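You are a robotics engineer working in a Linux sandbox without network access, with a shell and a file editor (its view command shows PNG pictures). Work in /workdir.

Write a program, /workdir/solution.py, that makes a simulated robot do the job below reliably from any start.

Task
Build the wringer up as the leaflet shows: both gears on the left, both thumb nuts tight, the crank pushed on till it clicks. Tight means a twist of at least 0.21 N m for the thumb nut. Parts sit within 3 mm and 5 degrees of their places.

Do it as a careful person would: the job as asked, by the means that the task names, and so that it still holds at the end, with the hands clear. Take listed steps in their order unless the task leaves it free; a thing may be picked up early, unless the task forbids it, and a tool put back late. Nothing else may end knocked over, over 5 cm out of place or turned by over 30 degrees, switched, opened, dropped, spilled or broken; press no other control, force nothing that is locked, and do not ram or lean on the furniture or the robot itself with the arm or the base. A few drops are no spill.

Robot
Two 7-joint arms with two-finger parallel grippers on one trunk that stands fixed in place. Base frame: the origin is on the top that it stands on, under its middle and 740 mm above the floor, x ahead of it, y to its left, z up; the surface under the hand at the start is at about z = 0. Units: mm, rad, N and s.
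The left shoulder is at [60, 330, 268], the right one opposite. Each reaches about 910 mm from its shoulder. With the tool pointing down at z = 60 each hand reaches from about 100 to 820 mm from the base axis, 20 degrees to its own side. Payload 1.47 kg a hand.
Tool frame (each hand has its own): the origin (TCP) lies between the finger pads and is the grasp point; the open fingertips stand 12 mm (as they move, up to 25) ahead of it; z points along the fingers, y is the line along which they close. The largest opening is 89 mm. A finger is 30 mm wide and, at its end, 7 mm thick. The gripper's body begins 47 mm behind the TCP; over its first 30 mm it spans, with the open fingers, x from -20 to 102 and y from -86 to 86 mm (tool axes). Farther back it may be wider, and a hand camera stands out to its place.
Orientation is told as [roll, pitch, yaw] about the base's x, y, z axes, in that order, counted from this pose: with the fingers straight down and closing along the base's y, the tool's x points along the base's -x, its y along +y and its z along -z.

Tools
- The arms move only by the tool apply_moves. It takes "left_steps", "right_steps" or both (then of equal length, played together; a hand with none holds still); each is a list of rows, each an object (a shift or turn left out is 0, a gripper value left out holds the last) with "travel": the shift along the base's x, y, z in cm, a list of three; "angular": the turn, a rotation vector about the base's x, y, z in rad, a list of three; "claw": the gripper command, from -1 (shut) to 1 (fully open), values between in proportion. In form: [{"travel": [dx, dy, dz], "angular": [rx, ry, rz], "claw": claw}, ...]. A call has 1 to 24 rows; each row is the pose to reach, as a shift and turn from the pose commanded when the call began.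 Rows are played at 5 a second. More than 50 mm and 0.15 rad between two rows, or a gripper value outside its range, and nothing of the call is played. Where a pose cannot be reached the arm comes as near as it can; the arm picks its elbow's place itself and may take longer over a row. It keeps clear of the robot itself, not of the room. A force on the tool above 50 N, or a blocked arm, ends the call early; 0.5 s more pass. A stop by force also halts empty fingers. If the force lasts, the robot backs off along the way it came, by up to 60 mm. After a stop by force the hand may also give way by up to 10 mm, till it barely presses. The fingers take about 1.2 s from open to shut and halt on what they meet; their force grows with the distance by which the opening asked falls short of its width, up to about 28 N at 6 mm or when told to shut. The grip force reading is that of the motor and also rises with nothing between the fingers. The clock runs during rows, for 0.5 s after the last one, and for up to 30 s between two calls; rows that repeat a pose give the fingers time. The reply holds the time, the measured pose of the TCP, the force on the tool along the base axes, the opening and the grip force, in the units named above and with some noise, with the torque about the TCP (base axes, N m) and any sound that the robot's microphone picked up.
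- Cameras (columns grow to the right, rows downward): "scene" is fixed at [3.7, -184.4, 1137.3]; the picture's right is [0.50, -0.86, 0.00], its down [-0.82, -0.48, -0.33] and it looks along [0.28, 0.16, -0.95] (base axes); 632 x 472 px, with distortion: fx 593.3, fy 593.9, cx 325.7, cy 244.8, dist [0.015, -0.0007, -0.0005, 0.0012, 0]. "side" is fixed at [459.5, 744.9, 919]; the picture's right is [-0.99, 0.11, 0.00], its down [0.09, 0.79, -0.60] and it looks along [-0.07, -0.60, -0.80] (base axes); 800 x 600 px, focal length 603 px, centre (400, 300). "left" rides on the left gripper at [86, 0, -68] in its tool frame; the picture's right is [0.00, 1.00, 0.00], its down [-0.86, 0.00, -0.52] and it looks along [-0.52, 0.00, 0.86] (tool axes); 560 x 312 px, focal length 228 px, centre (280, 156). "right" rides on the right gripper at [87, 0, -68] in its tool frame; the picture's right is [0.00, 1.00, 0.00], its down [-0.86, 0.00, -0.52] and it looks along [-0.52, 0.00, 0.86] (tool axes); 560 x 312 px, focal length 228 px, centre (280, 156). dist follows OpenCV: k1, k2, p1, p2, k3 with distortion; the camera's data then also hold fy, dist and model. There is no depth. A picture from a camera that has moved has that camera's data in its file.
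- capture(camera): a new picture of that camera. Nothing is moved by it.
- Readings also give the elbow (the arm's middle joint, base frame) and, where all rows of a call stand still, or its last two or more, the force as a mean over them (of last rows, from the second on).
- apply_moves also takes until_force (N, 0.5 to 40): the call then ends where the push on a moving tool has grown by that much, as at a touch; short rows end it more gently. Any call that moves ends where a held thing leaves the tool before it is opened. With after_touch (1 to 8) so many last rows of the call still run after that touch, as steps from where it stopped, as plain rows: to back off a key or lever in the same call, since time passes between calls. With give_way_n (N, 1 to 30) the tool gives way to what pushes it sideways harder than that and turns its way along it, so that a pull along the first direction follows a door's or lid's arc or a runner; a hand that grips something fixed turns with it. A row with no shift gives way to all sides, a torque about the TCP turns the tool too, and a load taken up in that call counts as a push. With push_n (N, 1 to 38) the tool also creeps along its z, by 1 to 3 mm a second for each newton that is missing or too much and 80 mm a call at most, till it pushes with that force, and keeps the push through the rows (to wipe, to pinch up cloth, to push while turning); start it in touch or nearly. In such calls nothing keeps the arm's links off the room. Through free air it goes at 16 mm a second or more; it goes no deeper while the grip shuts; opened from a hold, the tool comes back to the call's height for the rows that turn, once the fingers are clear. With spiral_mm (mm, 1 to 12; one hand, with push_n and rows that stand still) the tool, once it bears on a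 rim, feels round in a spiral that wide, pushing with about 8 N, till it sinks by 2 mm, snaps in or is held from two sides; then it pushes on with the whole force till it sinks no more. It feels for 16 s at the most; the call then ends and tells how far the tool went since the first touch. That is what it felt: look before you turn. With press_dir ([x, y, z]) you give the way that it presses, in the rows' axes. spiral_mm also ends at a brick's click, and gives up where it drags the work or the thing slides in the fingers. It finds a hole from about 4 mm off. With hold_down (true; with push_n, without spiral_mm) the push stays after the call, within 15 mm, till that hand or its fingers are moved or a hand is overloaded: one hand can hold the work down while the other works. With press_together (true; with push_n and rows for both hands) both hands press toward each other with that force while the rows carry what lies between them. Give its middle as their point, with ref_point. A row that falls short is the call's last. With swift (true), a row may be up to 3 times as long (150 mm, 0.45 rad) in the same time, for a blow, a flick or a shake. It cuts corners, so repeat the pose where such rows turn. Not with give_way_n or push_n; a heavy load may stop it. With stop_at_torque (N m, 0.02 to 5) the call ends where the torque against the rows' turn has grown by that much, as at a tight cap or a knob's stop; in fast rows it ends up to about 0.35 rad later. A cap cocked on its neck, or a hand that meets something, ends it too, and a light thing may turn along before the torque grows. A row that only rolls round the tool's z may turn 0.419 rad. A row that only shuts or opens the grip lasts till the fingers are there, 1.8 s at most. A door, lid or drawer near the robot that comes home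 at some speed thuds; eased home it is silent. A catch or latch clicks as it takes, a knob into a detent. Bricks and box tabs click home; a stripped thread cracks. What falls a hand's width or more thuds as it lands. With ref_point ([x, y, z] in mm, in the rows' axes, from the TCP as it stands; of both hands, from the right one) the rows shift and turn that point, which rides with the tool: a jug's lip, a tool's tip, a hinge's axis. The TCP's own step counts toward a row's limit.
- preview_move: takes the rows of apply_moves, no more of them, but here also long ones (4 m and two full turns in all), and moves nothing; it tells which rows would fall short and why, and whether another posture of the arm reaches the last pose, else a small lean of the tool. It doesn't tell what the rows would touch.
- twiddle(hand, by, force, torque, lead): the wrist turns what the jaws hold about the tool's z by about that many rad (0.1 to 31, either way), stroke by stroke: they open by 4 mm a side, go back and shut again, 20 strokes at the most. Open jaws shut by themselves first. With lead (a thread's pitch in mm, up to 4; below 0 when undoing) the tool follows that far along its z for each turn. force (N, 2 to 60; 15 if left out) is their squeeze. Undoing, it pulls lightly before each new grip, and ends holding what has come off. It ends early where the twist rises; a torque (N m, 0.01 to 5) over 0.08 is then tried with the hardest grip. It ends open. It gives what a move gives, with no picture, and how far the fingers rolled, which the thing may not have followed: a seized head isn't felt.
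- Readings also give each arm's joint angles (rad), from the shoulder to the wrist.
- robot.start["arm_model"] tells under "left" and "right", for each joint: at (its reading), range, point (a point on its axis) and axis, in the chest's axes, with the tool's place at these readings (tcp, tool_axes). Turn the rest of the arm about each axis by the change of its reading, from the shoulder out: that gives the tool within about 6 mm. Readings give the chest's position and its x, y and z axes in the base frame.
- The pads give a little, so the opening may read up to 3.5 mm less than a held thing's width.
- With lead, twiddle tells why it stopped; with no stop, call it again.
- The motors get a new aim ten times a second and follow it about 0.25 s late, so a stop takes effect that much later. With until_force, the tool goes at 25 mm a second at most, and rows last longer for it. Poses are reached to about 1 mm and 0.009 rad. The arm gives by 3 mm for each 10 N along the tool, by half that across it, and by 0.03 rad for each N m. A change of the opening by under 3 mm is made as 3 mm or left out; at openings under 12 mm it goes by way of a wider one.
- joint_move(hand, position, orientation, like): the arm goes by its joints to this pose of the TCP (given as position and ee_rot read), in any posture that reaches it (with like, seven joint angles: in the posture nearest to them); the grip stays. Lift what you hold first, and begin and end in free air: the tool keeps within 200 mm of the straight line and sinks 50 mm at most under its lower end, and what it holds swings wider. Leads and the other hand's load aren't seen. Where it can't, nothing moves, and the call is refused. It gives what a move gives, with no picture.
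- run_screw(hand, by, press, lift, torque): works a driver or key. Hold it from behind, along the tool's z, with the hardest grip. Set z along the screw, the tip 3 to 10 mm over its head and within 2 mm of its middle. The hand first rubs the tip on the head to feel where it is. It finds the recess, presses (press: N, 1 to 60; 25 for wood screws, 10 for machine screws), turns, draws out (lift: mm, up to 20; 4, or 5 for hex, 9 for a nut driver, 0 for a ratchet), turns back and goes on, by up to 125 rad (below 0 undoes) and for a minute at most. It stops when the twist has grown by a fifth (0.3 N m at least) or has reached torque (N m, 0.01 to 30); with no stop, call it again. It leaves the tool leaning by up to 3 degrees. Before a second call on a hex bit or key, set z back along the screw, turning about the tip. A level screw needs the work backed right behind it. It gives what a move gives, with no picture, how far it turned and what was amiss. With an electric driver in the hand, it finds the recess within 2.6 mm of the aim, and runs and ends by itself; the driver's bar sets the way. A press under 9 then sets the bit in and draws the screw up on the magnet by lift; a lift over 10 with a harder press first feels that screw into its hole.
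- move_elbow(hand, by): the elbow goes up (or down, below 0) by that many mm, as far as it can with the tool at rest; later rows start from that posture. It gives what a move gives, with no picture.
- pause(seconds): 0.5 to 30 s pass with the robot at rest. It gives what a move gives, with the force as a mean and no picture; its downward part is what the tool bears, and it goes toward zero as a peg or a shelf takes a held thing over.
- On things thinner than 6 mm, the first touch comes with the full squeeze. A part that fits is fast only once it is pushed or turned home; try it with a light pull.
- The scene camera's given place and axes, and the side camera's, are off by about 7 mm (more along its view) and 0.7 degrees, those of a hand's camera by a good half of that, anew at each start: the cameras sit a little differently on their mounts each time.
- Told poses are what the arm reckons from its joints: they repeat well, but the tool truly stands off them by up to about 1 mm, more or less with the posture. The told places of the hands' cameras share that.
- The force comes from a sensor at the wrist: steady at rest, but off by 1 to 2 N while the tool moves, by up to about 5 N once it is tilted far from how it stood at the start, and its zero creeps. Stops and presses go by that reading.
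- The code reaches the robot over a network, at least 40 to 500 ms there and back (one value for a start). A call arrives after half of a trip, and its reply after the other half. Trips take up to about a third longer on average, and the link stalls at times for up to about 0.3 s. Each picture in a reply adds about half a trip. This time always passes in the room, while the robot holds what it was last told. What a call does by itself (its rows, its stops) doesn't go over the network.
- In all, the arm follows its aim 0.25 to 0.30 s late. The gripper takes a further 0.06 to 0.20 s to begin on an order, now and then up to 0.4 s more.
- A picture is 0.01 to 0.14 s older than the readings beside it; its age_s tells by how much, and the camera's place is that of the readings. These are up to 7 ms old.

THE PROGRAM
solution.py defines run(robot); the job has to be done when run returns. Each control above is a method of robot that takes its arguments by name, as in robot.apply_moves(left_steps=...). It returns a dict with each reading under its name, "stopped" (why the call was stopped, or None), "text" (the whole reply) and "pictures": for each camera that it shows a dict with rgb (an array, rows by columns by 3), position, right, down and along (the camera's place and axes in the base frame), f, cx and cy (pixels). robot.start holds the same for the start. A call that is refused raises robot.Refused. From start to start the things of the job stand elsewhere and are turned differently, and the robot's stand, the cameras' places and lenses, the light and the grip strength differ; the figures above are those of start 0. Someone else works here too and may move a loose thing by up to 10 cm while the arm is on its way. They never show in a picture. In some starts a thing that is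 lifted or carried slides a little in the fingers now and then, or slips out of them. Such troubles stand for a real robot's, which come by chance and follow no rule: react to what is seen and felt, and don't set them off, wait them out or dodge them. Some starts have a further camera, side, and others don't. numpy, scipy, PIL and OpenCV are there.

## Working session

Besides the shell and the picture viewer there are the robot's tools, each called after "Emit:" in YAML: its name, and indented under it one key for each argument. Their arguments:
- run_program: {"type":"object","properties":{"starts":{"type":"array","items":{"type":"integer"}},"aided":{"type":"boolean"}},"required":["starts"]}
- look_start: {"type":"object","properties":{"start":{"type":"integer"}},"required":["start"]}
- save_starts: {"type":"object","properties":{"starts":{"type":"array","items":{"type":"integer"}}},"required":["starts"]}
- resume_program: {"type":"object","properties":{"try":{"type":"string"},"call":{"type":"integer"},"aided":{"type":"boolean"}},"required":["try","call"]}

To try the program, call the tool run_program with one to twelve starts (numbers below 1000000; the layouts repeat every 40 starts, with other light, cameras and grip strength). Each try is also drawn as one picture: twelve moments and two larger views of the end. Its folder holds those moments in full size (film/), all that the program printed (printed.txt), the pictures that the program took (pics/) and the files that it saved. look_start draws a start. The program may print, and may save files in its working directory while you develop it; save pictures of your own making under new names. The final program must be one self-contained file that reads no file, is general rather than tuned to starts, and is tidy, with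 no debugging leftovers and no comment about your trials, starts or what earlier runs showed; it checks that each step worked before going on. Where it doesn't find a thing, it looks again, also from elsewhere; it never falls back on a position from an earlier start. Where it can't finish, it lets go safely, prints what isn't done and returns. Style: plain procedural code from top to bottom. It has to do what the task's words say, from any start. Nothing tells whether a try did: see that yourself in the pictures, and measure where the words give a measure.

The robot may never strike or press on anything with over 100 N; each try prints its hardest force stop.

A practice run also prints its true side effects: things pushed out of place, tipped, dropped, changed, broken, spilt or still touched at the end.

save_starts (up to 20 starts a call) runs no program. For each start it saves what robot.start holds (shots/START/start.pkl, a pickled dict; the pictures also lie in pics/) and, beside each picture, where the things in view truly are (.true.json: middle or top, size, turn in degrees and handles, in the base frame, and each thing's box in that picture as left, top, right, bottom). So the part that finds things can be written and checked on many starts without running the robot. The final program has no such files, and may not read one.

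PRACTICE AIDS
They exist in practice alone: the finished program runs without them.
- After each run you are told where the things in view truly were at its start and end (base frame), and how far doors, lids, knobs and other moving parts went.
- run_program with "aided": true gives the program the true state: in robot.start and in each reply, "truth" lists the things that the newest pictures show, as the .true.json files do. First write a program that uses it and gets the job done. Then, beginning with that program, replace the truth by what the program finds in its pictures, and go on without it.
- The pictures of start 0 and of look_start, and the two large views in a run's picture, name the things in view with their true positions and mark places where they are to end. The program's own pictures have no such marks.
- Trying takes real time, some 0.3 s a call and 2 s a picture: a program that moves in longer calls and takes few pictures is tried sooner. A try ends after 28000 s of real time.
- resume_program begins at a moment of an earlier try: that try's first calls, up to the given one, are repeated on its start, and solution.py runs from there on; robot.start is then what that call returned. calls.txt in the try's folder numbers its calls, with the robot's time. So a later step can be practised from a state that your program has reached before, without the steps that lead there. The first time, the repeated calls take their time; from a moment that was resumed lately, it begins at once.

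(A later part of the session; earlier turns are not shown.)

Emit:
run_program:
  starts: [236,237,238,239,240,241,242,243,244,245,246,247]

```text
start 236: the program ran to its end; ended at 2417 s after 1002 calls; force stops 0; side effects: none; picture: runs/041_start236/film.png
truly, at the start (base frame, mm): drip pan middle [309.0, -152.0, 10.0], turned 97.0 degrees; bearing fork middle [45.0, -153.0, 25.0], turned -115.0 degrees; bearing fork middle [165.0, -277.0, 25.0], turned -144.0 degrees; driven roller middle [249.0, 411.0, 30.0], turned -180.0 degrees; top roller middle [323.0, 419.0, 30.0], turned -180.0 degrees; pressure block middle [189.0, 43.0, 11.0], turned -171.0 degrees; pressure block middle [74.0, -212.0, 11.0], turned -172.0 degrees; pressure spring middle [205.0, 105.0, 9.0], turned 32.0 degrees; pressure spring middle [125.0, -89.0, 9.0], turned 121.0 degrees; top bar middle [530.0, -235.0, 17.0], turned -90.0 degrees; feed board middle [386.0, 452.0, 16.0], turned -87.0 degrees; feed board middle [482.0, 425.0, 16.0], turned -90.0 degrees; thumb nut middle [164.0, -221.0, 7.0], turned -54.0 degrees; thumb nut middle [441.0, -231.0, 7.0], turned -100.0 degrees; crank handle middle [648.0, 434.0, 12.0], turned -25.0 degrees; leaflet middle [621.0, 119.0, 133.0], turned -90.0 degrees
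truly, at the end (base frame, mm): drip pan middle [341.0, 99.0, 20.0], turned 90.0 degrees; bearing fork middle [340.0, 209.0, 101.0], turned -90.0 degrees; bearing fork middle [340.0, -11.0, 101.0], turned -90.0 degrees; driven roller middle [341.0, 95.0, 88.0], turned 0.0 degrees; top roller middle [341.0, 104.0, 124.0], turned 0.0 degrees; pressure block middle [340.0, -11.0, 141.0], turned 90.0 degrees; pressure block middle [340.0, 209.0, 141.0], turned 90.0 degrees; pressure spring middle [340.0, -11.0, 150.0], turned -22.0 degrees; pressure spring middle [339.0, 210.0, 150.0], turned -150.0 degrees; top bar middle [341.0, 101.0, 166.0], turned -90.0 degrees; feed board middle [398.0, 100.0, 92.0], turned -90.0 degrees; feed board middle [282.0, 101.0, 92.0], turned -90.0 degrees; thumb nut middle [360.0, -10.0, 178.0], turned -35.0 degrees; thumb nut middle [360.0, 210.0, 178.0], turned -45.0 degrees; crank handle middle [341.0, -62.0, 54.0], turned 179.0 degrees; milk hopper middle [445.0, 795.0, 34.0], turned -90.0 degrees
drip pan: the drip pan left the left hand
drip pan: the drip pan left the left hand
left pressure block: the pressure block left the right hand

start 237: the program ran to its end; ended at 1902 s after 945 calls; force stops 0; side effects: none; picture: runs/041_start237/film.png
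truly, at the start (base frame, mm): drip pan middle [427.0, -317.0, 10.0], turned -87.0 degrees; bearing fork middle [271.0, -114.0, 25.0], turned -169.0 degrees; bearing fork middle [253.0, -394.0, 25.0], turned 180.0 degrees; driven roller middle [249.0, 361.0, 30.0], turned -180.0 degrees; top roller middle [323.0, 369.0, 30.0], turned -180.0 degrees; pressure block middle [142.0, -50.0, 11.0], turned 38.0 degrees; pressure block middle [499.0, -63.0, 11.0], turned 86.0 degrees; pressure spring middle [170.0, 81.0, 9.0], turned -6.0 degrees; pressure spring middle [144.0, -197.0, 9.0], turned 126.0 degrees; top bar middle [530.0, -285.0, 17.0], turned -90.0 degrees; feed board middle [403.0, 382.0, 16.0], turned -91.0 degrees; feed board middle [482.0, 375.0, 16.0], turned -90.0 degrees; thumb nut middle [227.0, -192.0, 7.0], turned 4.0 degrees; thumb nut middle [305.0, -309.0, 7.0], turned -118.0 degrees; crank handle middle [649.0, 367.0, 12.0], turned -13.0 degrees; leaflet middle [632.0, 83.0, 133.0], turned -89.0 degrees
truly, at the end (base frame, mm): drip pan middle [340.0, 51.0, 20.0], turned -90.0 degrees; bearing fork middle [340.0, 160.0, 101.0], turned -90.0 degrees; bearing fork middle [341.0, -60.0, 101.0], turned -90.0 degrees; driven roller middle [341.0, 45.0, 88.0], turned -180.0 degrees; top roller middle [341.0, 53.0, 124.0], turned 0.0 degrees; pressure block middle [339.0, 160.0, 141.0], turned 90.0 degrees; pressure block middle [340.0, -60.0, 141.0], turned 90.0 degrees; pressure spring middle [339.0, -61.0, 150.0], turned -68.0 degrees; pressure spring middle [339.0, 159.0, 150.0], turned -146.0 degrees; top bar middle [340.0, 51.0, 166.0], turned -90.0 degrees; feed board middle [398.0, 49.0, 92.0], turned -90.0 degrees; feed board middle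 [282.0, 50.0, 92.0], turned -90.0 degrees; thumb nut middle [360.0, 160.0, 178.0], turned 35.0 degrees; thumb nut middle [360.0, -60.0, 178.0], turned -144.0 degrees; crank handle middle [341.0, -112.0, 54.0], turned 7.0 degrees; milk hopper middle [445.0, 745.0, 34.0], turned -90.0 degrees
drip pan: the drip pan does not lie as it was seen
far feed board: the feed board left the left hand

start 238: the program ran to its end; ended at 1975 s after 959 calls; force stops 0; side effects: none; picture: runs/041_start238/film.png
truly, at the start (base frame, mm): drip pan middle [425.0, -630.0, 10.0], turned -95.0 degrees; bearing fork middle [212.0, -629.0, 25.0], turned -161.0 degrees; bearing fork middle [63.0, -678.0, 25.0], turned 145.0 degrees; driven roller middle [249.0, -39.0, 30.0], turned -180.0 degrees; top roller middle [323.0, -31.0, 30.0], turned -180.0 degrees; pressure block middle [434.0, -777.0, 11.0], turned 145.0 degrees; pressure block middle [133.0, -718.0, 11.0], turned 128.0 degrees; pressure spring middle [324.0, -527.0, 9.0], turned -48.0 degrees; pressure spring middle [129.0, -413.0, 9.0], turned 20.0 degrees; top bar middle [530.0, -685.0, 17.0], turned -90.0 degrees; feed board middle [390.0, -32.0, 16.0], turned -85.0 degrees; feed board middle [482.0, -25.0, 16.0], turned -90.0 degrees; thumb nut middle [249.0, -559.0, 7.0], turned 97.0 degrees; thumb nut middle [205.0, -797.0, 7.0], turned 20.0 degrees; crank handle middle [584.0, 19.0, 12.0], turned -9.0 degrees
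truly, at the end (base frame, mm): drip pan middle [341.0, -350.0, 20.0], turned -90.0 degrees; bearing fork middle [341.0, -240.0, 101.0], turned -90.0 degrees; bearing fork middle [340.0, -460.0, 101.0], turned -90.0 degrees; driven roller middle [340.0, -355.0, 88.0], turned 180.0 degrees; top roller middle [340.0, -346.0, 124.0], turned 180.0 degrees; pressure block middle [340.0, -240.0, 141.0], turned -90.0 degrees; pressure block middle [340.0, -460.0, 141.0], turned -90.0 degrees; pressure spring middle [338.0, -240.0, 150.0], turned 14.0 degrees; pressure spring middle [339.0, -460.0, 150.0], turned 113.0 degrees; top bar middle [340.0, -350.0, 166.0], turned -90.0 degrees; feed board middle [398.0, -350.0, 92.0], turned -90.0 degrees; feed board middle [283.0, -350.0, 92.0], turned -90.0 degrees; thumb nut middle [360.0, -460.0, 178.0], turned 116.0 degrees; thumb nut middle [360.0, -240.0, 178.0], turned 101.0 degrees; crank handle middle [340.0, -512.0, 54.0], turned 0.0 degrees; cream spout middle [448.0, 522.0, 24.0], turned -20.0 degrees
drip pan: the drip pan left the right hand
left thumb nut: the thumb nut left the right hand

start 239: the program ran to its end; ended at 2076 s after 884 calls; force stops 0; side effects: none; picture: runs/041_start239/film.png
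truly, at the start (base frame, mm): drip pan middle [412.0, -187.0, 10.0], turned 93.0 degrees; bearing fork middle [140.0, 56.0, 25.0], turned 124.0 degrees; bearing fork middle [236.0, 62.0, 25.0], turned 1.0 degrees; driven roller middle [249.0, 361.0, 30.0], turned -180.0 degrees; top roller middle [323.0, 369.0, 30.0], turned -180.0 degrees; pressure block middle [200.0, -110.0, 11.0], turned -40.0 degrees; pressure block middle [274.0, -168.0, 11.0], turned -142.0 degrees; pressure spring middle [670.0, -235.0, 9.0], turned -99.0 degrees; pressure spring middle [106.0, -121.0, 9.0], turned -159.0 degrees; top bar middle [534.0, -294.0, 17.0], turned -89.0 degrees; feed board middle [407.0, 340.0, 16.0], turned -83.0 degrees; feed board middle [496.0, 337.0, 16.0], turned -96.0 degrees; thumb nut middle [142.0, -270.0, 7.0], turned 134.0 degrees; thumb nut middle [197.0, -292.0, 7.0], turned 33.0 degrees; crank handle middle [626.0, 358.0, 12.0], turned 23.0 degrees; leaflet middle [647.0, 63.0, 133.0], turned -90.0 degrees
truly, at the end (base frame, mm): drip pan middle [340.0, 50.0, 20.0], turned 90.0 degrees; bearing fork middle [340.0, 159.0, 101.0], turned 90.0 degrees; bearing fork middle [340.0, -61.0, 101.0], turned -90.0 degrees; driven roller middle [340.0, 45.0, 88.0], turned -180.0 degrees; top roller middle [340.0, 53.0, 124.0], turned 0.0 degrees; pressure block middle [340.0, -61.0, 141.0], turned -90.0 degrees; pressure block middle [340.0, 159.0, 141.0], turned -90.0 degrees; pressure spring middle [339.0, -61.0, 150.0], turned -157.0 degrees; top bar middle [340.0, 50.0, 166.0], turned -90.0 degrees; feed board middle [282.0, 50.0, 92.0], turned -90.0 degrees; feed board middle [398.0, 50.0, 92.0], turned -90.0 degrees; thumb nut middle [360.0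, -60.0, 178.0], turned 126.0 degrees; thumb nut middle [360.0, 160.0, 178.0], turned 117.0 degrees; crank handle middle [341.0, -112.0, 54.0], turned 1.0 degrees; milk hopper middle [445.0, 745.0, 34.0], turned -90.0 degrees
drip pan: the drip pan left the right hand

start 240: the program ran to its end; ended at 2084 s after 905 calls; force stops 0; side effects: none; picture: runs/041_start240/film.png
truly, at the start (base frame, mm): drip pan middle [414.0, -258.0, 10.0], turned -69.0 degrees; bearing fork middle [448.0, -40.0, 25.0], turned 86.0 degrees; bearing fork middle [186.0, -142.0, 25.0], turned -163.0 degrees; driven roller middle [249.0, 361.0, 30.0], turned -180.0 degrees; top roller middle [323.0, 369.0, 30.0], turned -180.0 degrees; pressure block middle [132.0, -26.0, 11.0], turned -48.0 degrees; pressure block middle [412.0, -394.0, 11.0], turned 91.0 degrees; pressure spring middle [221.0, -44.0, 9.0], turned 98.0 degrees; pressure spring middle [269.0, -296.0, 9.0], turned 94.0 degrees; top bar middle [530.0, -285.0, 17.0], turned -90.0 degrees; feed board middle [416.0, 381.0, 16.0], turned -91.0 degrees; feed board middle [482.0, 375.0, 16.0], turned -90.0 degrees; thumb nut middle [130.0, -206.0, 7.0], turned -62.0 degrees; thumb nut middle [171.0, -294.0, 7.0], turned 136.0 degrees; crank handle middle [589.0, 391.0, 12.0], turned -10.0 degrees
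truly, at the end (base frame, mm): drip pan middle [339.0, 50.0, 20.0], turned -90.0 degrees; bearing fork middle [340.0, -61.0, 101.0], turned 90.0 degrees; bearing fork middle [340.0, 159.0, 101.0], turned -90.0 degrees; driven roller middle [340.0, 46.0, 88.0], turned -180.0 degrees; top roller middle [340.0, 54.0, 124.0], turned -180.0 degrees; pressure block middle [340.0, -61.0, 141.0], turned -90.0 degrees; pressure block middle [340.0, 159.0, 141.0], turned 90.0 degrees; pressure spring middle [339.0, 159.0, 150.0], turned 158.0 degrees; pressure spring middle [339.0, -60.0, 150.0], turned 157.0 degrees; top bar middle [340.0, 51.0, 166.0], turned -90.0 degrees; feed board middle [398.0, 50.0, 92.0], turned -90.0 degrees; feed board middle [282.0, 50.0, 92.0], turned -90.0 degrees; thumb nut middle [360.0, 160.0, 181.0], turned 113.0 degrees; thumb nut middle [360.0, -60.0, 178.0], turned 158.0 degrees; crank handle middle [342.0, -111.0, 54.0], turned 1.0 degrees; milk hopper middle [445.0, 745.0, 34.0], turned -90.0 degrees

start 241: the program ran to its end; ended at 2068 s after 940 calls; force stops 0; side effects: none; picture: runs/041_start241/film.png
truly, at the start (base frame, mm): drip pan middle [435.0, -283.0, 10.0], turned -95.0 degrees; bearing fork middle [221.0, -76.0, 25.0], turned -14.0 degrees; bearing fork middle [280.0, -399.0, 25.0], turned 26.0 degrees; driven roller middle [249.0, 361.0, 30.0], turned -180.0 degrees; top roller middle [323.0, 369.0, 30.0], turned -180.0 degrees; pressure block middle [205.0, 71.0, 11.0], turned 72.0 degrees; pressure block middle [67.0, -142.0, 11.0], turned -105.0 degrees; pressure spring middle [436.0, -51.0, 9.0], turned -40.0 degrees; pressure spring middle [447.0, 95.0, 9.0], turned -45.0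 degrees; top bar middle [530.0, -285.0, 17.0], turned -90.0 degrees; feed board middle [396.0, 373.0, 16.0], turned -95.0 degrees; feed board middle [479.0, 383.0, 16.0], turned -90.0 degrees; thumb nut middle [209.0, -162.0, 7.0], turned -147.0 degrees; thumb nut middle [253.0, -232.0, 7.0], turned -114.0 degrees; crank handle middle [624.0, 365.0, 12.0], turned -9.0 degrees; leaflet middle [631.0, 70.0, 133.0], turned -91.0 degrees
truly, at the end (base frame, mm): drip pan middle [341.0, 51.0, 20.0], turned -90.0 degrees; bearing fork middle [340.0, 160.0, 101.0], turned 90.0 degrees; bearing fork middle [340.0, -60.0, 101.0], turned 90.0 degrees; driven roller middle [340.0, 45.0, 88.0], turned 180.0 degrees; top roller middle [340.0, 52.0, 124.0], turned 0.0 degrees; pressure block middle [339.0, 160.0, 141.0], turned 90.0 degrees; pressure block middle [340.0, -60.0, 141.0], turned -90.0 degrees; pressure spring middle [339.0, -61.0, 151.0], turned -68.0 degrees; pressure spring middle [339.0, 160.0, 151.0], turned -17.0 degrees; top bar middle [341.0, 51.0, 166.0], turned -90.0 degrees; feed board middle [399.0, 49.0, 92.0], turned -90.0 degrees; feed board middle [282.0, 50.0, 92.0], turned -90.0 degrees; thumb nut middle [360.0, 160.0, 178.0], turned -125.0 degrees; thumb nut middle [360.0, -60.0, 178.0], turned 16.0 degrees; crank handle middle [340.0, -112.0, 54.0], turned 179.0 degrees; milk hopper middle [445.0, 745.0, 34.0], turned -90.0 degrees
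left pressure block: the pressure block left the right hand
right thumb nut: the thumb nut left the left hand
crank: the crank left the left hand

start 242: the program ran to its end; ended at 2340 s after 1125 calls; force stops 0; side effects: none; picture: runs/041_start242/film.png
truly, at the start (base frame, mm): drip pan middle [409.0, -206.0, 10.0], turned -105.0 degrees; bearing fork middle [286.0, -222.0, 25.0], turned 20.0 degrees; bearing fork middle [152.0, -87.0, 25.0], turned 163.0 degrees; driven roller middle [249.0, 361.0, 30.0], turned -180.0 degrees; top roller middle [323.0, 369.0, 30.0], turned -180.0 degrees; pressure block middle [264.0, -319.0, 11.0], turned -180.0 degrees; pressure block middle [397.0, -414.0, 11.0], turned 176.0 degrees; pressure spring middle [204.0, -100.0, 9.0], turned 23.0 degrees; pressure spring middle [153.0, -214.0, 9.0], turned 11.0 degrees; top bar middle [529.0, -283.0, 17.0], turned -93.0 degrees; feed board middle [413.0, 372.0, 16.0], turned -91.0 degrees; feed board middle [491.0, 380.0, 16.0], turned -92.0 degrees; thumb nut middle [400.0, -343.0, 7.0], turned 37.0 degrees; thumb nut middle [281.0, -388.0, 7.0], turned 70.0 degrees; crank handle middle [646.0, 362.0, 12.0], turned -4.0 degrees; leaflet middle [636.0, 80.0, 133.0], turned -88.0 degrees
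truly, at the end (base frame, mm): drip pan middle [340.0, 50.0, 20.0], turned -90.0 degrees; bearing fork middle [340.0, -60.0, 101.0], turned 90.0 degrees; bearing fork middle [340.0, 160.0, 101.0], turned -90.0 degrees; driven roller middle [340.0, 45.0, 88.0], turned -180.0 degrees; top roller middle [340.0, 53.0, 124.0], turned 0.0 degrees; pressure block middle [339.0, 160.0, 141.0], turned -90.0 degrees; pressure block middle [340.0, -60.0, 141.0], turned -90.0 degrees; pressure spring middle [338.0, -60.0, 150.0], turned 58.0 degrees; top bar middle [340.0, 51.0, 166.0], turned -90.0 degrees; feed board middle [282.0, 50.0, 92.0], turned -90.0 degrees; feed board middle [398.0, 50.0, 92.0], turned -90.0 degrees; thumb nut middle [360.0, 160.0, 178.0], turned 91.0 degrees; thumb nut middle [360.0, -60.0, 178.0], turned 93.0 degrees; crank handle middle [342.0, -112.0, 54.0], turned 0.0 degrees; milk hopper middle [445.0, 745.0, 34.0], turned -90.0 degrees; float chamber middle [275.0, 725.0, 18.0], turned -90.0 degrees
drip pan: the drip pan left the right hand
left bearing fork: the bearing fork left the left hand
left bearing fork: the bearing fork left the left hand
right bearing fork: the bearing fork left the right hand
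near feed board: the feed board left the left hand
far feed board: the feed board does not lie as it was seen

start 243: the program ran to its end; ended at 2033 s after 898 calls; force stops 0; side effects: none; picture: runs/041_start243/film.png
truly, at the start (base frame, mm): drip pan middle [373.0, -430.0, 10.0], turned -97.0 degrees; bearing fork middle [69.0, -455.0, 25.0], turned -177.0 degrees; bearing fork middle [231.0, -345.0, 25.0], turned 114.0 degrees; driven roller middle [199.0, 211.0, 30.0], turned -180.0 degrees; top roller middle [273.0, 219.0, 30.0], turned -180.0 degrees; pressure block middle [193.0, -399.0, 11.0], turned -164.0 degrees; pressure block middle [379.0, -267.0, 11.0], turned 169.0 degrees; pressure spring middle [170.0, -109.0, 9.0], turned 48.0 degrees; pressure spring middle [193.0, -267.0, 9.0], turned 90.0 degrees; top bar middle [480.0, -435.0, 17.0], turned -90.0 degrees; feed board middle [347.0, 234.0, 16.0], turned -94.0 degrees; feed board middle [437.0, 256.0, 16.0], turned -86.0 degrees; thumb nut middle [249.0, -408.0, 7.0], turned -163.0 degrees; thumb nut middle [177.0, -464.0, 7.0], turned 97.0 degrees; crank handle middle [575.0, 216.0, 12.0], turned -3.0 degrees; leaflet middle [592.0, -65.0, 133.0], turned -91.0 degrees
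truly, at the end (base frame, mm): drip pan middle [291.0, -100.0, 20.0], turned -90.0 degrees; bearing fork middle [290.0, -211.0, 101.0], turned -90.0 degrees; bearing fork middle [290.0, 9.0, 101.0], turned 90.0 degrees; driven roller middle [290.0, -105.0, 88.0], turned -180.0 degrees; top roller middle [290.0, -96.0, 124.0], turned -180.0 degrees; pressure block middle [290.0, -211.0, 141.0], turned -90.0 degrees; pressure block middle [290.0, 9.0, 141.0], turned -90.0 degrees; pressure spring middle [288.0, -211.0, 150.0], turned -180.0 degrees; top bar middle [290.0, -99.0, 166.0], turned -90.0 degrees; feed board middle [349.0, -101.0, 92.0], turned -90.0 degrees; feed board middle [232.0, -100.0, 92.0], turned -90.0 degrees; thumb nut middle [310.0, 10.0, 178.0], turned -133.0 degrees; thumb nut middle [310.0, -210.0, 178.0], turned 81.0 degrees; crank handle middle [291.0, -262.0, 54.0], turned 1.0 degrees; milk hopper middle [395.0, 595.0, 34.0], turned -90.0 degrees; float chamber middle [225.0, 575.0, 18.0], turned -90.0 degrees
right pressure block: the left hand does not reach the pressure block
right pressure block: the left hand does not reach the pressure block

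start 244: the program ran to its end; ended at 2094 s after 881 calls; force stops 0; side effects: none; picture: runs/041_start244/film.png
truly, at the start (base frame, mm): drip pan middle [369.0, -536.0, 10.0], turned -89.0 degrees; bearing fork middle [194.0, -255.0, 25.0], turned -178.0 degrees; bearing fork middle [46.0, -634.0, 25.0], turned 109.0 degrees; driven roller middle [249.0, 61.0, 30.0], turned -180.0 degrees; top roller middle [323.0, 69.0, 30.0], turned -180.0 degrees; pressure block middle [334.0, -678.0, 11.0], turned -43.0 degrees; pressure block middle [252.0, -643.0, 11.0], turned -43.0 degrees; pressure spring middle [224.0, -409.0, 9.0], turned -146.0 degrees; pressure spring middle [459.0, -243.0, 9.0], turned -115.0 degrees; top bar middle [533.0, -590.0, 17.0], turned -90.0 degrees; feed board middle [388.0, 38.0, 16.0], turned -91.0 degrees; feed board middle [479.0, 67.0, 16.0], turned -90.0 degrees; thumb nut middle [160.0, -631.0, 7.0], turned 31.0 degrees; thumb nut middle [471.0, -583.0, 7.0], turned 23.0 degrees; crank handle middle [575.0, 136.0, 12.0], turned -5.0 degrees
truly, at the end (base frame, mm): drip pan middle [341.0, -249.0, 20.0], turned -90.0 degrees; bearing fork middle [340.0, -140.0, 101.0], turned -90.0 degrees; bearing fork middle [340.0, -360.0, 101.0], turned -90.0 degrees; driven roller middle [341.0, -254.0, 88.0], turned 0.0 degrees; top roller middle [341.0, -247.0, 124.0], turned 178.0 degrees; pressure block middle [340.0, -140.0, 141.0], turned 90.0 degrees; pressure block middle [340.0, -360.0, 141.0], turned 90.0 degrees; pressure spring middle [339.0, -360.0, 151.0], turned -86.0 degrees; pressure spring middle [339.0, -140.0, 151.0], turned -111.0 degrees; top bar middle [341.0, -249.0, 166.0],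 turned -90.0 degrees; feed board middle [282.0, -251.0, 92.0], turned -90.0 degrees; feed board middle [398.0, -250.0, 92.0], turned -90.0 degrees; thumb nut middle [360.0, -360.0, 178.0], turned 103.0 degrees; thumb nut middle [360.0, -140.0, 178.0], turned 50.0 degrees; crank handle middle [341.0, -411.0, 54.0], turned 1.0 degrees; cream spout middle [448.0, 622.0, 24.0], turned -20.0 degrees

start 245: the program ran to its end; ended at 1814 s after 881 calls; force stops 0; side effects: none; picture: runs/041_start245/film.png
truly, at the start (base frame, mm): drip pan middle [401.0, -547.0, 10.0], turned -68.0 degrees; bearing fork middle [203.0, -210.0, 25.0], turned 141.0 degrees; bearing fork middle [424.0, -687.0, 25.0], turned -125.0 degrees; driven roller middle [249.0, 61.0, 30.0], turned -180.0 degrees; top roller middle [323.0, 69.0, 30.0], turned -180.0 degrees; pressure block middle [202.0, -371.0, 11.0], turned -143.0 degrees; pressure block middle [249.0, -462.0, 11.0], turned 44.0 degrees; pressure spring middle [117.0, -667.0, 9.0], turned 96.0 degrees; pressure spring middle [147.0, -554.0, 9.0], turned 133.0 degrees; top bar middle [530.0, -585.0, 17.0], turned -90.0 degrees; feed board middle [410.0, 76.0, 16.0], turned -95.0 degrees; feed board middle [482.0, 75.0, 16.0], turned -90.0 degrees; thumb nut middle [228.0, -598.0, 7.0], turned -109.0 degrees; thumb nut middle [221.0, -657.0, 7.0], turned 49.0 degrees; crank handle middle [636.0, 74.0, 12.0], turned 4.0 degrees
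truly, at the end (base frame, mm): drip pan middle [340.0, -250.0, 20.0], turned -90.0 degrees; bearing fork middle [340.0, -361.0, 101.0], turned 90.0 degrees; bearing fork middle [340.0, -141.0, 101.0], turned -90.0 degrees; driven roller middle [341.0, -255.0, 88.0], turned 0.0 degrees; top roller middle [341.0, -246.0, 124.0], turned 2.0 degrees; pressure block middle [340.0, -361.0, 141.0], turned -90.0 degrees; pressure block middle [340.0, -141.0, 141.0], turned 90.0 degrees; pressure spring middle [339.0, -140.0, 151.0], turned -174.0 degrees; pressure spring middle [339.0, -360.0, 151.0], turned -166.0 degrees; top bar middle [341.0, -249.0, 166.0], turned -90.0 degrees; feed board middle [397.0, -251.0, 92.0], turned -90.0 degrees; feed board middle [282.0, -251.0, 92.0], turned -90.0 degrees; thumb nut middle [360.0, -360.0, 178.0], turned -80.0 degrees; thumb nut middle [360.0, -140.0, 178.0], turned 133.0 degrees; crank handle middle [341.0, -411.0, 54.0], turned 171.0 degrees; cream spout middle [449.0, 621.0, 24.0], turned -20.0 degrees

start 246: the program ran to its end; ended at 2041 s after 847 calls; force stops 0; side effects: none; picture: runs/041_start246/film.png
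truly, at the start (base frame, mm): drip pan middle [398.0, -254.0, 10.0], turned -90.0 degrees; bearing fork middle [377.0, -114.0, 25.0], turned -100.0 degrees; bearing fork middle [436.0, -119.0, 25.0], turned -137.0 degrees; driven roller middle [249.0, 361.0, 30.0], turned -180.0 degrees; top roller middle [323.0, 369.0, 30.0], turned -180.0 degrees; pressure block middle [187.0, -368.0, 11.0], turned 80.0 degrees; pressure block middle [261.0, -309.0, 11.0], turned -175.0 degrees; pressure spring middle [180.0, -187.0, 9.0], turned -166.0 degrees; pressure spring middle [395.0, -433.0, 9.0], turned 29.0 degrees; top bar middle [532.0, -284.0, 17.0], turned -84.0 degrees; feed board middle [388.0, 376.0, 16.0], turned -88.0 degrees; feed board middle [482.0, 375.0, 16.0], turned -90.0 degrees; thumb nut middle [174.0, -129.0, 7.0], turned -160.0 degrees; thumb nut middle [288.0, -175.0, 7.0], turned 105.0 degrees; crank handle middle [601.0, 356.0, 12.0], turned 20.0 degrees; leaflet middle [649.0, 70.0, 133.0], turned -90.0 degrees
truly, at the end (base frame, mm): drip pan middle [340.0, 51.0, 20.0], turned -90.0 degrees; bearing fork middle [341.0, -60.0, 101.0], turned -90.0 degrees; bearing fork middle [340.0, 160.0, 101.0], turned -90.0 degrees; driven roller middle [341.0, 45.0, 88.0], turned -180.0 degrees; top roller middle [341.0, 54.0, 124.0], turned 0.0 degrees; pressure block middle [340.0, -60.0, 141.0], turned 90.0 degrees; pressure block middle [339.0, 160.0, 141.0], turned -90.0 degrees; pressure spring middle [338.0, 160.0, 150.0], turned -75.0 degrees; pressure spring middle [338.0, -61.0, 150.0], turned 61.0 degrees; top bar middle [341.0, 51.0, 166.0], turned -90.0 degrees; feed board middle [397.0, 50.0, 92.0], turned -90.0 degrees; feed board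 middle [282.0, 50.0, 92.0], turned -90.0 degrees; thumb nut middle [360.0, -60.0, 178.0], turned -146.0 degrees; thumb nut middle [360.0, 160.0, 178.0], turned 132.0 degrees; crank handle middle [342.0, -112.0, 54.0], turned 0.0 degrees; milk hopper middle [445.0, 745.0, 34.0], turned -90.0 degrees

start 247: the program ran to its end; ended at 2148 s after 978 calls; force stops 0; side effects: none; picture: runs/041_start247/film.png
truly, at the start (base frame, mm): drip pan middle [386.0, -272.0, 10.0], turned -95.0 degrees; bearing fork middle [180.0, -122.0, 25.0], turned 5.0 degrees; bearing fork middle [271.0, -361.0, 25.0], turned -78.0 degrees; driven roller middle [199.0, 311.0, 30.0], turned -180.0 degrees; top roller middle [273.0, 319.0, 30.0], turned -180.0 degrees; pressure block middle [264.0, -204.0, 11.0], turned -112.0 degrees; pressure block middle [174.0, -220.0, 11.0], turned 51.0 degrees; pressure spring middle [201.0, -383.0, 9.0], turned 20.0 degrees; pressure spring middle [163.0, 75.0, 9.0], turned -131.0 degrees; top bar middle [480.0, -335.0, 17.0], turned -90.0 degrees; feed board middle [347.0, 283.0, 16.0], turned -82.0 degrees; feed board middle [438.0, 325.0, 16.0], turned -89.0 degrees; thumb nut middle [239.0, -282.0, 7.0], turned 81.0 degrees; thumb nut middle [412.0, -403.0, 7.0], turned -106.0 degrees; crank handle middle [592.0, 323.0, 12.0], turned 14.0 degrees; leaflet middle [576.0, 29.0, 133.0], turned -90.0 degrees
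truly, at the end (base frame, mm): drip pan middle [290.0, 0.0, 20.0], turned -90.0 degrees; bearing fork middle [290.0, 110.0, 101.0], turned 90.0 degrees; bearing fork middle [290.0, -110.0, 101.0], turned -90.0 degrees; driven roller middle [291.0, -4.0, 88.0], turned 0.0 degrees; top roller middle [291.0, 4.0, 124.0], turned 180.0 degrees; pressure block middle [290.0, -110.0, 141.0], turned -90.0 degrees; pressure block middle [289.0, 110.0, 141.0], turned 90.0 degrees; pressure spring middle [289.0, -111.0, 151.0], turned -12.0 degrees; pressure spring middle [289.0, 109.0, 151.0], turned 168.0 degrees; top bar middle [290.0, 1.0, 166.0], turned -90.0 degrees; feed board middle [232.0, 0.0, 92.0], turned -90.0 degrees; feed board middle [348.0, 0.0, 92.0], turned -90.0 degrees; thumb nut middle [310.0, -110.0, 178.0], turned 74.0 degrees; thumb nut middle [310.0, 110.0, 178.0], turned -40.0 degrees; crank handle middle [291.0, -161.0, 54.0], turned 2.0 degrees; milk hopper middle [395.0, 695.0, 34.0], turned -90.0 degrees
crank: the crank left the right hand
```

```bash
cd /workdir; cp solution.py sol_041.py; ls runs/041_start240 runs/041_start240/film; grep -n -i twiddle runs/041_start240/calls.txt | cut -c1-400; cat runs/041_start240/printed.txt; for s in 236 237 238 239 241 242 243 244 245 246 247; do echo $s; grep -n -i twiddle runs/041_start$s/calls.txt | cut -c1-200; done
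```

```text
runs/041_start240:
calls.txt
film
film.png
pics
printed.txt
solution.py

runs/041_start240/film:
00_0s.png
01_53s.png
02_100s.png
03_178s.png
04_299s.png
05_475s.png
06_667s.png
07_914s.png
08_1131s.png
09_1430s.png
10_1733s.png
11_2084s.png
616:616 1280.7 s twiddle
618:618 1357.6 s twiddle
687:687 1581.3 s twiddle
689:689 1645.4 s twiddle
691:691 1681.6 s twiddle
236
748:748 1637.7 s twiddle
750:750 1701.9 s twiddle
752:752 1747.3 s twiddle
792:792 1905.0 s twiddle
794:794 1968.4 s twiddle
796:796 2024.1 s twiddle
237
665:665 1206.5 s twiddle
667:667 1269.2 s twiddle
669:669 1304.6 s twiddle
709:709 1447.9 s twiddle
711:711 1510.5 s twiddle
713:713 1547.4 s twiddle
238
707:707 1328.7 s twiddle
709:709 1391.6 s twiddle
711:711 1418.8 s twiddle
749:749 1533.2 s twiddle
751:751 1596.5 s twiddle
753:753 1634.5 s twiddle
239
598:598 1286.2 s twiddle
600:600 1351.0 s twiddle
602:602 1386.5 s twiddle
674:674 1613.1 s twiddle
676:676 1676.6 s twiddle
678:678 1714.5 s twiddle
241
600:600 1204.7 s twiddle
602:602 1270.0 s twiddle
604:604 1305.6 s twiddle
697:697 1549.8 s twiddle
699:699 1612.6 s twiddle
701:701 1658.5 s twiddle
242
810:810 1598.1 s twiddle
812:812 1661.2 s twiddle
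814:814 1698.3 s twiddle
855:855 1822.3 s twiddle
857:857 1885.2 s twiddle
859:859 1922.7 s twiddle
243
593:593 1246.8 s twiddle
595:595 1310.6 s twiddle
597:597 1338.7 s twiddle
671:671 1570.3 s twiddle
673:673 1634.5 s twiddle
675:675 1662.5 s twiddle
244
607:607 1320.3 s twiddle
609:609 1383.9 s twiddle
611:611 1429.0 s twiddle
654:654 1575.3 s twiddle
656:656 1638.5 s twiddle
658:658 1673.8 s twiddle
245
630:630 1170.7 s twiddle
632:632 1233.2 s twiddle
634:634 1268.4 s twiddle
671:671 1375.6 s twiddle
673:673 1438.3 s twiddle
675:675 1484.1 s twiddle
246
593:593 1294.7 s twiddle
595:595 1358.6 s twiddle
597:597 1394.5 s twiddle
639:639 1552.8 s twiddle
641:641 1615.6 s twiddle
643:643 1653.0 s twiddle
247
581:581 1170.0 s twiddle
583:583 1233.5 s twiddle
585:585 1271.2 s twiddle
626:626 1421.5 s twiddle
628:628 1484.9 s twiddle
630:630 1519.6 s twiddle
```

View /workdir/runs/041_start240/film.png

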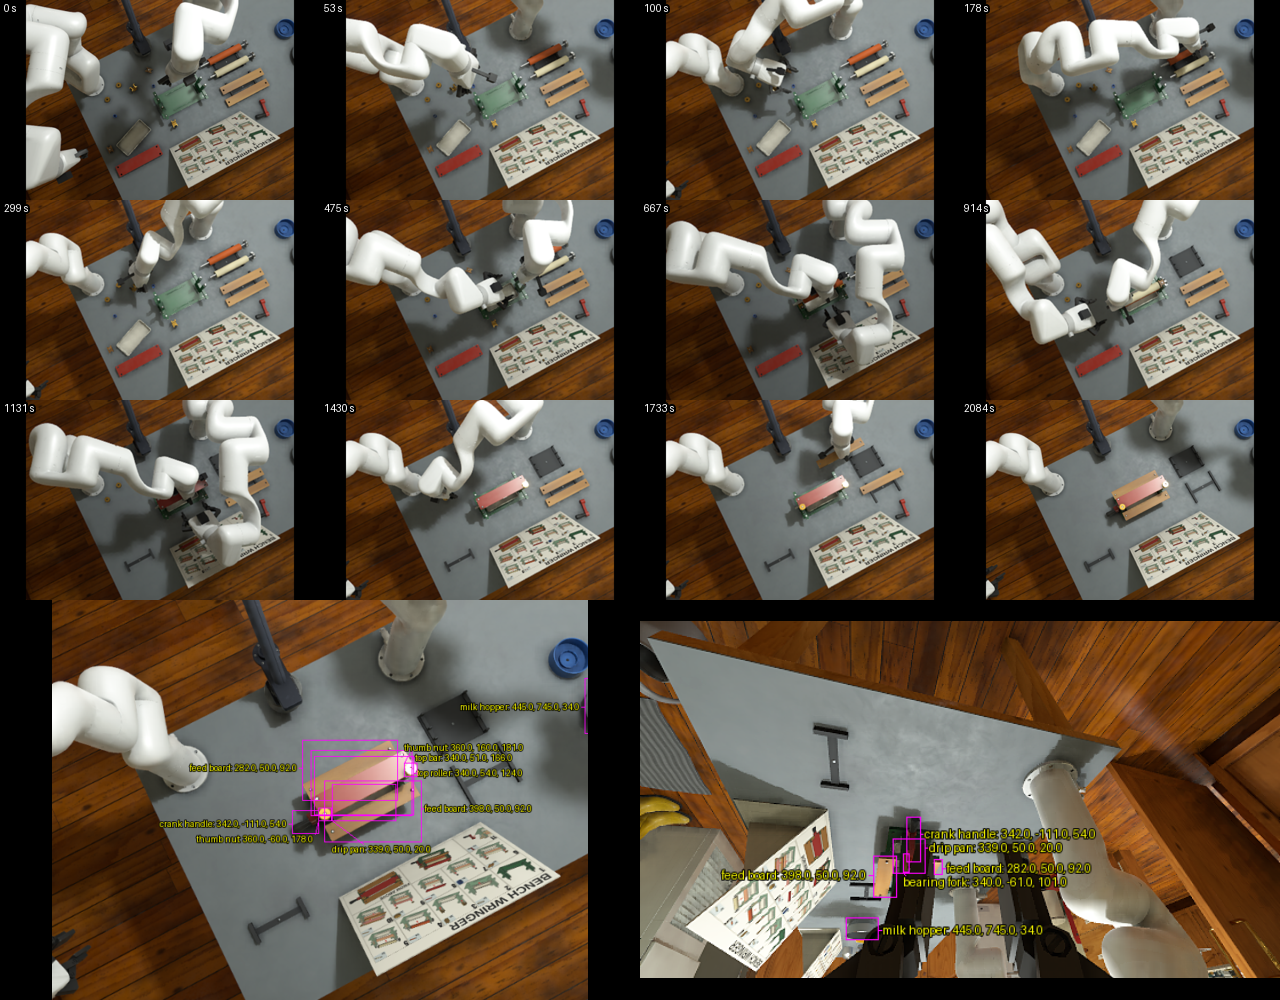

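```bash
cd /workdir; sed -n 600,630p runs/041_start240/calls.txt; ls runs/041_start240/pics | wc -l; ls runs/041_start240/pics | grep png | sed -n 1,400p | tr '\n' ' '; cat dev.py; grep -h -A3 "twiddle" runs/040_start224/log.txt | cut -c1-400 | head -40
```

```text
600 1178.7 s joint_move
601 1188.3 s joint_move
602 1190.2 s joint_move
603 1191.8 s apply_moves
604 1193.1 s pause
605 1193.4 s capture
606 1193.8 s capture
607 1195.3 s apply_moves
608 1197.2 s apply_moves
609 1198.5 s pause
610 1198.7 s capture
611 1199.2 s capture
612 1200.5 s apply_moves
613 1201.7 s apply_moves
614 1203.3 s apply_moves
615 1204.4 s apply_moves
616 1280.7 s twiddle
617 1281.8 s apply_moves
618 1357.6 s twiddle
619 1359.8 s apply_moves
620 1361.3 s apply_moves
621 1362.5 s apply_moves
622 1363.8 s pause
623 1364.0 s capture
624 1364.4 s capture
625 1375.1 s apply_moves
626 1378.9 s joint_move
627 1382.0 s joint_move
628 1385.6 s joint_move
629 1389.8 s joint_move
630 1391.1 s pause
390
000_left.png 000_right.png 000_scene.png 000_side.png 007_left.png 010_left.png 014_left.png 018_left.png 023_right.png 027_right.png 031_right.png 035_right.png 041_left.png 045_left.png 049_left.png 054_left.png 058_left.png 064_right.png 068_right.png 071_right.png 075_right.png 079_right.png 084_left.png 087_left.png 091_right.png 096_right.png 099_right.png 106_left.png 111_left.png 114_left.png 118_left.png 123_left.png 127_left.png 132_left.png 135_left.png 140_left.png 144_right.png 149_left.png 154_left.png 157_left.png 161_left.png 167_right.png 175_left.png 179_left.png 197_right.png 198_left.png 202_right.png 204_left.png 207_right.png 208_left.png 215_right.png 216_left.png 224_left.png 227_left.png 243_right.png 244_left.png 249_right.png 250_left.png 255_right.png 256_left.png 261_right.png 262_left.png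 268_right.png 269_left.png 276_right.png 277_left.png 280_right.png 281_left.png 287_right.png 288_left.png 297_right.png 298_left.png 303_left.png 306_left.png 320_right.png 321_left.png 325_right.png 326_left.png 334_right.png 335_left.png 341_right.png 344_right.png 362_left.png 363_right.png 367_left.png 368_right.png 376_left.png 377_right.png 383_right.png 386_right.png 403_left.png 404_right.png 408_left.png 409_right.png 417_left.png 418_right.png 423_right.png 426_right.png 445_left.png 446_right.png 450_left.png 451_right.png 460_left.png 461_right.png 469_left.png 472_left.png 486_right.png 487_left.png 492_right.png 493_left.png 501_right.png 502_left.png 507_left.png 510_left.png 524_right.png 525_left.png 529_right.png 530_left.png 537_right.png 538_left.png 544_left.png 547_left.png 561_right.png 562_left.png 566_right.png 567_left.png 572_right.png 573_left.png 578_right.png 579_left.png 587_right.png 588_left.png 593_right.png 596_right.png 613_left.png 614_right.png 618_left.png 619_right.png 627_left.png 628_right.png 635_left.png 638_left.png 660_right.png 661_left.png 665_right.png 666_left.png 680_right.png 681_left.png 688_left.png 691_left.png 707_left.png 711_left.png 715_left.png 718_left.png 734_right.png 735_left.png 740_right.png 741_left.png 756_right.png 757_left.png 765_left.png 768_left.png 787_right.png 788_left.png 792_right.png 793_left.png 800_right.png 801_left.png 806_left.png 809_left.png 824_right.png 825_left.png 829_right.png 830_left.png 838_right.png 839_left.png 844_left.png 847_left.png 866_left.png 869_left.png 873_left.png 878_left.png 881_left.png 900_right.png 906_left.png 912_right.png 915_right.png 940_left.png 941_right.png 945_left.png 946_right.png 958_left.png 959_right.png 963_left.png 964_right.png 

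# ======== development only
import pickle, time, traceback, base64, zlib, io, sys
RESUME = None
_log = open('log.txt', 'w'); _shots = []; _n = [0]
np.set_printoptions(suppress=True, precision=1, linewidth=200)
def say(*a):
    _log.write(f"[{_n[0]} {world.reading['time']:.0f}] " + ' '.join(str(x) for x in a) + '\n'); _log.flush()
def rv(m): return np.r_[m[:3, 3], np.degrees(Rotation.from_matrix(m[:3, :3]).as_rotvec())]
class Spy:
    def __init__(s, r): s.r, s.start, s.Refused = r, r.start, r.Refused
    def __getattr__(s, name):
        def call(**k):
            try: r = getattr(s.r, name)(**k)
            except s.r.Refused as e:
                say('REFUSED', name, k.get('hand'), str(e)[:300])
                if name == 'joint_move':
                    h = k['hand']; g = pose(k['position'], Rotation.from_euler('xyz', k['orientation']).as_matrix() @ FINGERS_DOWN); tr, sp = difference(tool_of(h), g)
                    say('   from', joints_of(h).round(2).tolist(), 'to', np.round(k['like'], 2).tolist(), 'other', joints_of(OTHER[h]).round(2).tolist(), rv(g))
                    try: say('   preview', s.r.preview_move(**{h + '_steps': [{'travel': (tr / 10).tolist(), 'angular': sp.tolist()}]})['text'][:600].replace('\n', ' / ')); _n[0] += 1
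                    except s.r.Refused as e2: say('   preview refused', str(e2)[:200])
                raise
            _n[0] += 1
            if name == 'capture':
                h = k['camera']; _shots.append((_n[0], h, {**r['pictures'][h], 'rgb': cv2.imencode('.png', r['pictures'][h]['rgb'])[1]}, {a: b for a, b in world.reading.items() if a not in ('pictures', 'text')}, r.get('truth')))
            else:
                extra = [l for l in r['text'].split('\n') if not l.startswith(('time:', 'left_', 'right_', 'chest', 'left joints allow', 'right joints allow', 'head pan', 'hardest press', 'stops so far'))]
                if r['stopped'] or extra:
                    h = k.get('hand') or ('left' if 'left_steps' in k else 'right')
                    say('  ', name, h, r[h + '_position'], r[h + '_ft_force'], r[h + '_gripper_width'], '|', ' / '.join(extra)[:400] or r['stopped'])
            return r
        return call
class _P(pickle.Pickler):
    def persistent_id(s, o):
        for i, k in enumerate(KINDS + [FRAME]):
            if o is k: return ('k', i)
            if o is k.shape: return ('s', i)
class _U(pickle.Unpickler):
    def persistent_load(s, p): k = (KINDS + [FRAME])[p[1]]; return k if p[0] == 'k' else k.shape
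def _state():
    f = io.BytesIO(); _P(f).dump({k: v for k, v in vars(world).items() if k not in ('robot', 'reading')}); return zlib.compress(f.getvalue())
def _restore(b): vars(world).update(_U(io.BytesIO(zlib.decompress(b))).load())
_marks = []
def _err(p):
    c = [t for s in _shots[-2:] if s[0] >= _n[0] - 1 for t in s[4] or [] if t['name'].startswith(p.kind.name)]
    if not c: return ''
    m = middle(p); t = min(c, key=lambda t: np.linalg.norm(t['centre'] - m))
    return f"ERR {m - t['centre']} yaw {t['yaw']} tilt {t.get('tilt')}"
def _wrap(name, after, before=None):
    f = globals()[name]
    def g(*a, **k):
        t = time.process_time(); m = before(*a, **k) if before else None
        if name in ('measure_grip', 'inspect', 'pick_up', 'look_closely', 'find_again'): _marks.append((name, _n[0], _state()))
        r = f(*a, **k); x = after(r, m, *a, **k)
        if x is not None: say(name, x, f'cpu {time.process_time() - t:.1f}')
        return r
    globals()[name] = g
def _step_start(step):
    say('=====', step.name); open(f'ck_{STEPS.index(step):02d}_{_n[0]}.bin', 'wb').write(_state())
_wrap('do_step', lambda r, m, s: 'ok', _step_start)
_wrap('identify', lambda r, m, v, p, k, f: f'{len(v)} views at {p}: {r.kind.name} {r.support:.2f} {middle(r)} up {r.pose[2, :3]}')
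_wrap('calibrate', lambda r, m, v: f"{rv(world.frame.pose)} {rv(world.mounts['left'])} {rv(world.mounts['right'])}")
_wrap('pick_up', lambda r, m, p, plan: f'{p.kind.name} {plan.hand} sup {p.support:.2f} moved {(p.pose - m)[:3, 3]} width {p.width} cost {plan.cost:.1f} lean {np.degrees(np.arccos(min(1, -plan.path[0][2, 2]))):.0f}', lambda p, plan: p.pose)
_wrap('put_down', lambda r, m, p, plan: f'{p.kind.name} at {plan.path[-1][:3, 3]}')
_wrap('measure_grip', lambda r, m, p, h: f'{len(h)} sup {p.support:.2f} change {rv(invert(m) @ p.grip)} at {rv(invert(world.frame.pose) @ p.pose)} {_err(p)}', lambda p, h: p.grip)
_wrap('post_watcher', lambda r, m, p, plan: f'{r} cam {(outlook(r[0]).camera[:3, 3] - middle(p)).round()}')
_fits = []
_wrap('fit_to_frame', lambda r, *a, **k: _fits.append(r))
_wrap('inspect', lambda r, m, p, s, h: f'{rv(invert(p.pose) @ next((x.pose for x in _fits[::-1] if x.support == p.support), p.pose))} sup {p.support:.2f} {_err(p)}')
_wrap('insert', lambda r, m, p, s, *a: f'at {rv(invert(world.frame.pose) @ tool_of(p.hand) @ p.grip)} F {world.reading[p.hand + "_ft_force"]}')
_wrap('plan_relay', lambda r, m, *a: r is not None)
_wrap('drag', lambda r, m, p: f'{r} {p.kind.name} from {m} to {middle(p)}', lambda p: middle(p))
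_wrap('plan_rescue', lambda r, m, *a: r is not None)
_wrap('route', lambda r, m, *a: 'none' if len(r) == 0 else None)
_wrap('examine', lambda r, m, v, p, *a: f'{p.support:.2f} {(p.pose - m)[:3, 3]}' if a and a[0] == (4, 3, 2) else None, lambda v, p, *a: p.pose)
_wrap('find_again', lambda r, m, p: p.kind.name)
_print = print
def print(*a): say('PRINT', *a); _print(*a)
_run = run
def run(robot):
    global wake_up, map_table
    t = time.time(); world.reading = robot.start
    if RESUME:
        def wake_up(r):
            _restore(base64.b64decode(RESUME[2])); world.robot = r; _n[0] = RESUME[1]; del STEPS[:RESUME[0]]
            world.reading = r.pause(seconds=0.5); world.commanded = {h: tool_of(h) for h in HANDS}
            for p in world.parts: p.shape = p.kind.shape
            map_hazards(); world.upturned = getattr(world, 'upturned', False)
            for p in world.parts: p.taken = getattr(p, 'taken', None)
            if not hasattr(world, 'trail'): world.trail = dict.fromkeys(HANDS, [])
            for a in world.arms.values(): a.limits = np.clip(a.limits, *USUAL_RANGE)
            world.parking = {h: plan_parking(h) for h in HANDS}
        def map_table(): pass
    try: _run(Spy(robot))
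    except BaseException: say(traceback.format_exc()); _print(traceback.format_exc()[-600:])
    say('END real', round(time.time() - t), 'cpu', round(time.process_time()))
    pickle.dump((_shots, _marks), open('shots.pkl', 'wb'))
_wrap('tighten', lambda r, m, *a: r)
_wrap('centre_on_nut', lambda r, m, h, s, z: f'{z:.1f} moved {(tool_of(h) - m)[:3, 3]}', lambda h, s, z: tool_of(h))
def _tilts(tag):
    snap(*HANDS)
    th = {(t['name'], tuple(t['centre'])): t for s in _shots[-2:] for t in s[4] or []}
    f = np.round(world.frame.pose[:3, 3], -1)
    say('TILTS', tag, [(n.split()[-2 if 'roller' in n or 'crank' in n else -1][:6], (np.array(c) - f).astype(int).tolist(), t.get('tilt')) for (n, c), t in sorted(th.items()) if n.startswith(('pressure', 'driven', 'top roller', 'crank'))])
_wrap('crank_offset', lambda r, m, *a: np.round(r, 1))
def _final():
    for k in range(2):
        target = carry(world.frame.pose, np.array([0, (110, -110)[k], 148.]))
        h = HANDS[k]; plans = [p for reach in (150, 190) for dip in (5, 15, 30) for roll in (0, 180) for hd in (0, 15, -15) if (p := aim(h, camera_pose(target, reach, (-90, 90)[k] + hd, dip, roll)))]
        view_from(plans); _tilts('end ' + h); park(h)
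_retire = retire
def retire(hand):
    _retire(hand)
    if hand == 'right' and world.parts and all(p.fitted and p.sure for p in world.parts): _final()
_wrap('draw_clear', lambda r, m, p, plan: None if r is plan else f'slid {(r.lie - plan.lie)[:3, 3]}')
_wrap('fit_at_seat', lambda r, m, v, p, s: f'{len(v)} views sup {r.support:.2f} off {rv(invert(world.frame.pose @ s.seat) @ r.pose)}' if len(v) > 2 else None)
_wrap('take_over', lambda r, m, p, s: s.name)
_wrap('dropped_in', lambda r, m, p, s: f'{r} sure {p.sure} at {rv(invert(world.frame.pose @ s.seat) @ p.pose)}' if m != _n[0] else None, lambda p, s: _n[0])
_act0 = act
def act(control, **k):
    before = joints_of(k['hand']) if control == 'joint_move' else None
    try: return _act0(control, **k)
    finally:
        if before is not None and np.abs(joints_of(k['hand']) - before).max() > 1e-9 and (np.abs(joints_of(k['hand']) - k['like']).max() > 0.5):
            say('POSTURE', k['hand'], 'from', before.round(2).tolist(), 'like', np.round(k['like'], 2).tolist(), 'got', joints_of(k['hand']).round(2).tolist(), world.reading['stopped'])
[627 1069]    twiddle right [360.0, 160.6, 202.7] [-0.2, -0.1, -0.6] 40.9 | fingers rolled: 18.5 / strokes: 7
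[628 1134] centre_on_nut 5.3 moved [-0.2 -0.1  0. ] cpu 0.0
[629 1134]    twiddle right [359.8, 159.1, 198.8] [-0.3, 0.0, -0.5] 40.9 | fingers rolled: 15.708 / strokes: 6
[630 1197] centre_on_nut 2.2 moved [-0.1  1.7  0.9] cpu 0.0
[631 1197]    twiddle right [360.6, 159.9, 198.0] [-0.3, -0.1, -0.5] 41.2 | fingers rolled: 3.7 / strokes: 5 / stopped: the twist at the wrist rose to the torque asked for
[631 1242] tighten True cpu 0.1
[637 1246] inspect [-0.4  0.1  1.3 -0.8 -1.  -0. ] sup 0.76  cpu 0.5
[637 1246] do_step ok cpu 115.6
--
[730 1471]    twiddle left [360.7, -60.4, 204.0] [0.1, -0.1, -0.4] 41.2 | fingers rolled: 18.326 / strokes: 7
[731 1536] centre_on_nut 5.4 moved [ 0.2  0.2 -0.5] cpu 0.0
[732 1536]    twiddle left [359.6, -59.6, 201.2] [0.1, 0.2, 0.0] 41.2 | the left upper arm leant on something, up to 8 N / fingers rolled: 15.533 / strokes: 6
[733 1599] centre_on_nut 2.3 moved [ 0.2  0.2 -0.1] cpu 0.0
[734 1599]    twiddle left [359.2, -60.4, 199.3] [0.0, 0.1, -0.7] 41.2 | fingers rolled: 5.009 / strokes: 7 / stopped: the twist at the wrist rose to the torque asked for
[734 1655] tighten True cpu 0.1
[740 1659] inspect [-0.3  0.1  0.6 -0.   3.  -0. ] sup 0.75  cpu 0.5
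[740 1659] do_step ok cpu 105.5
```

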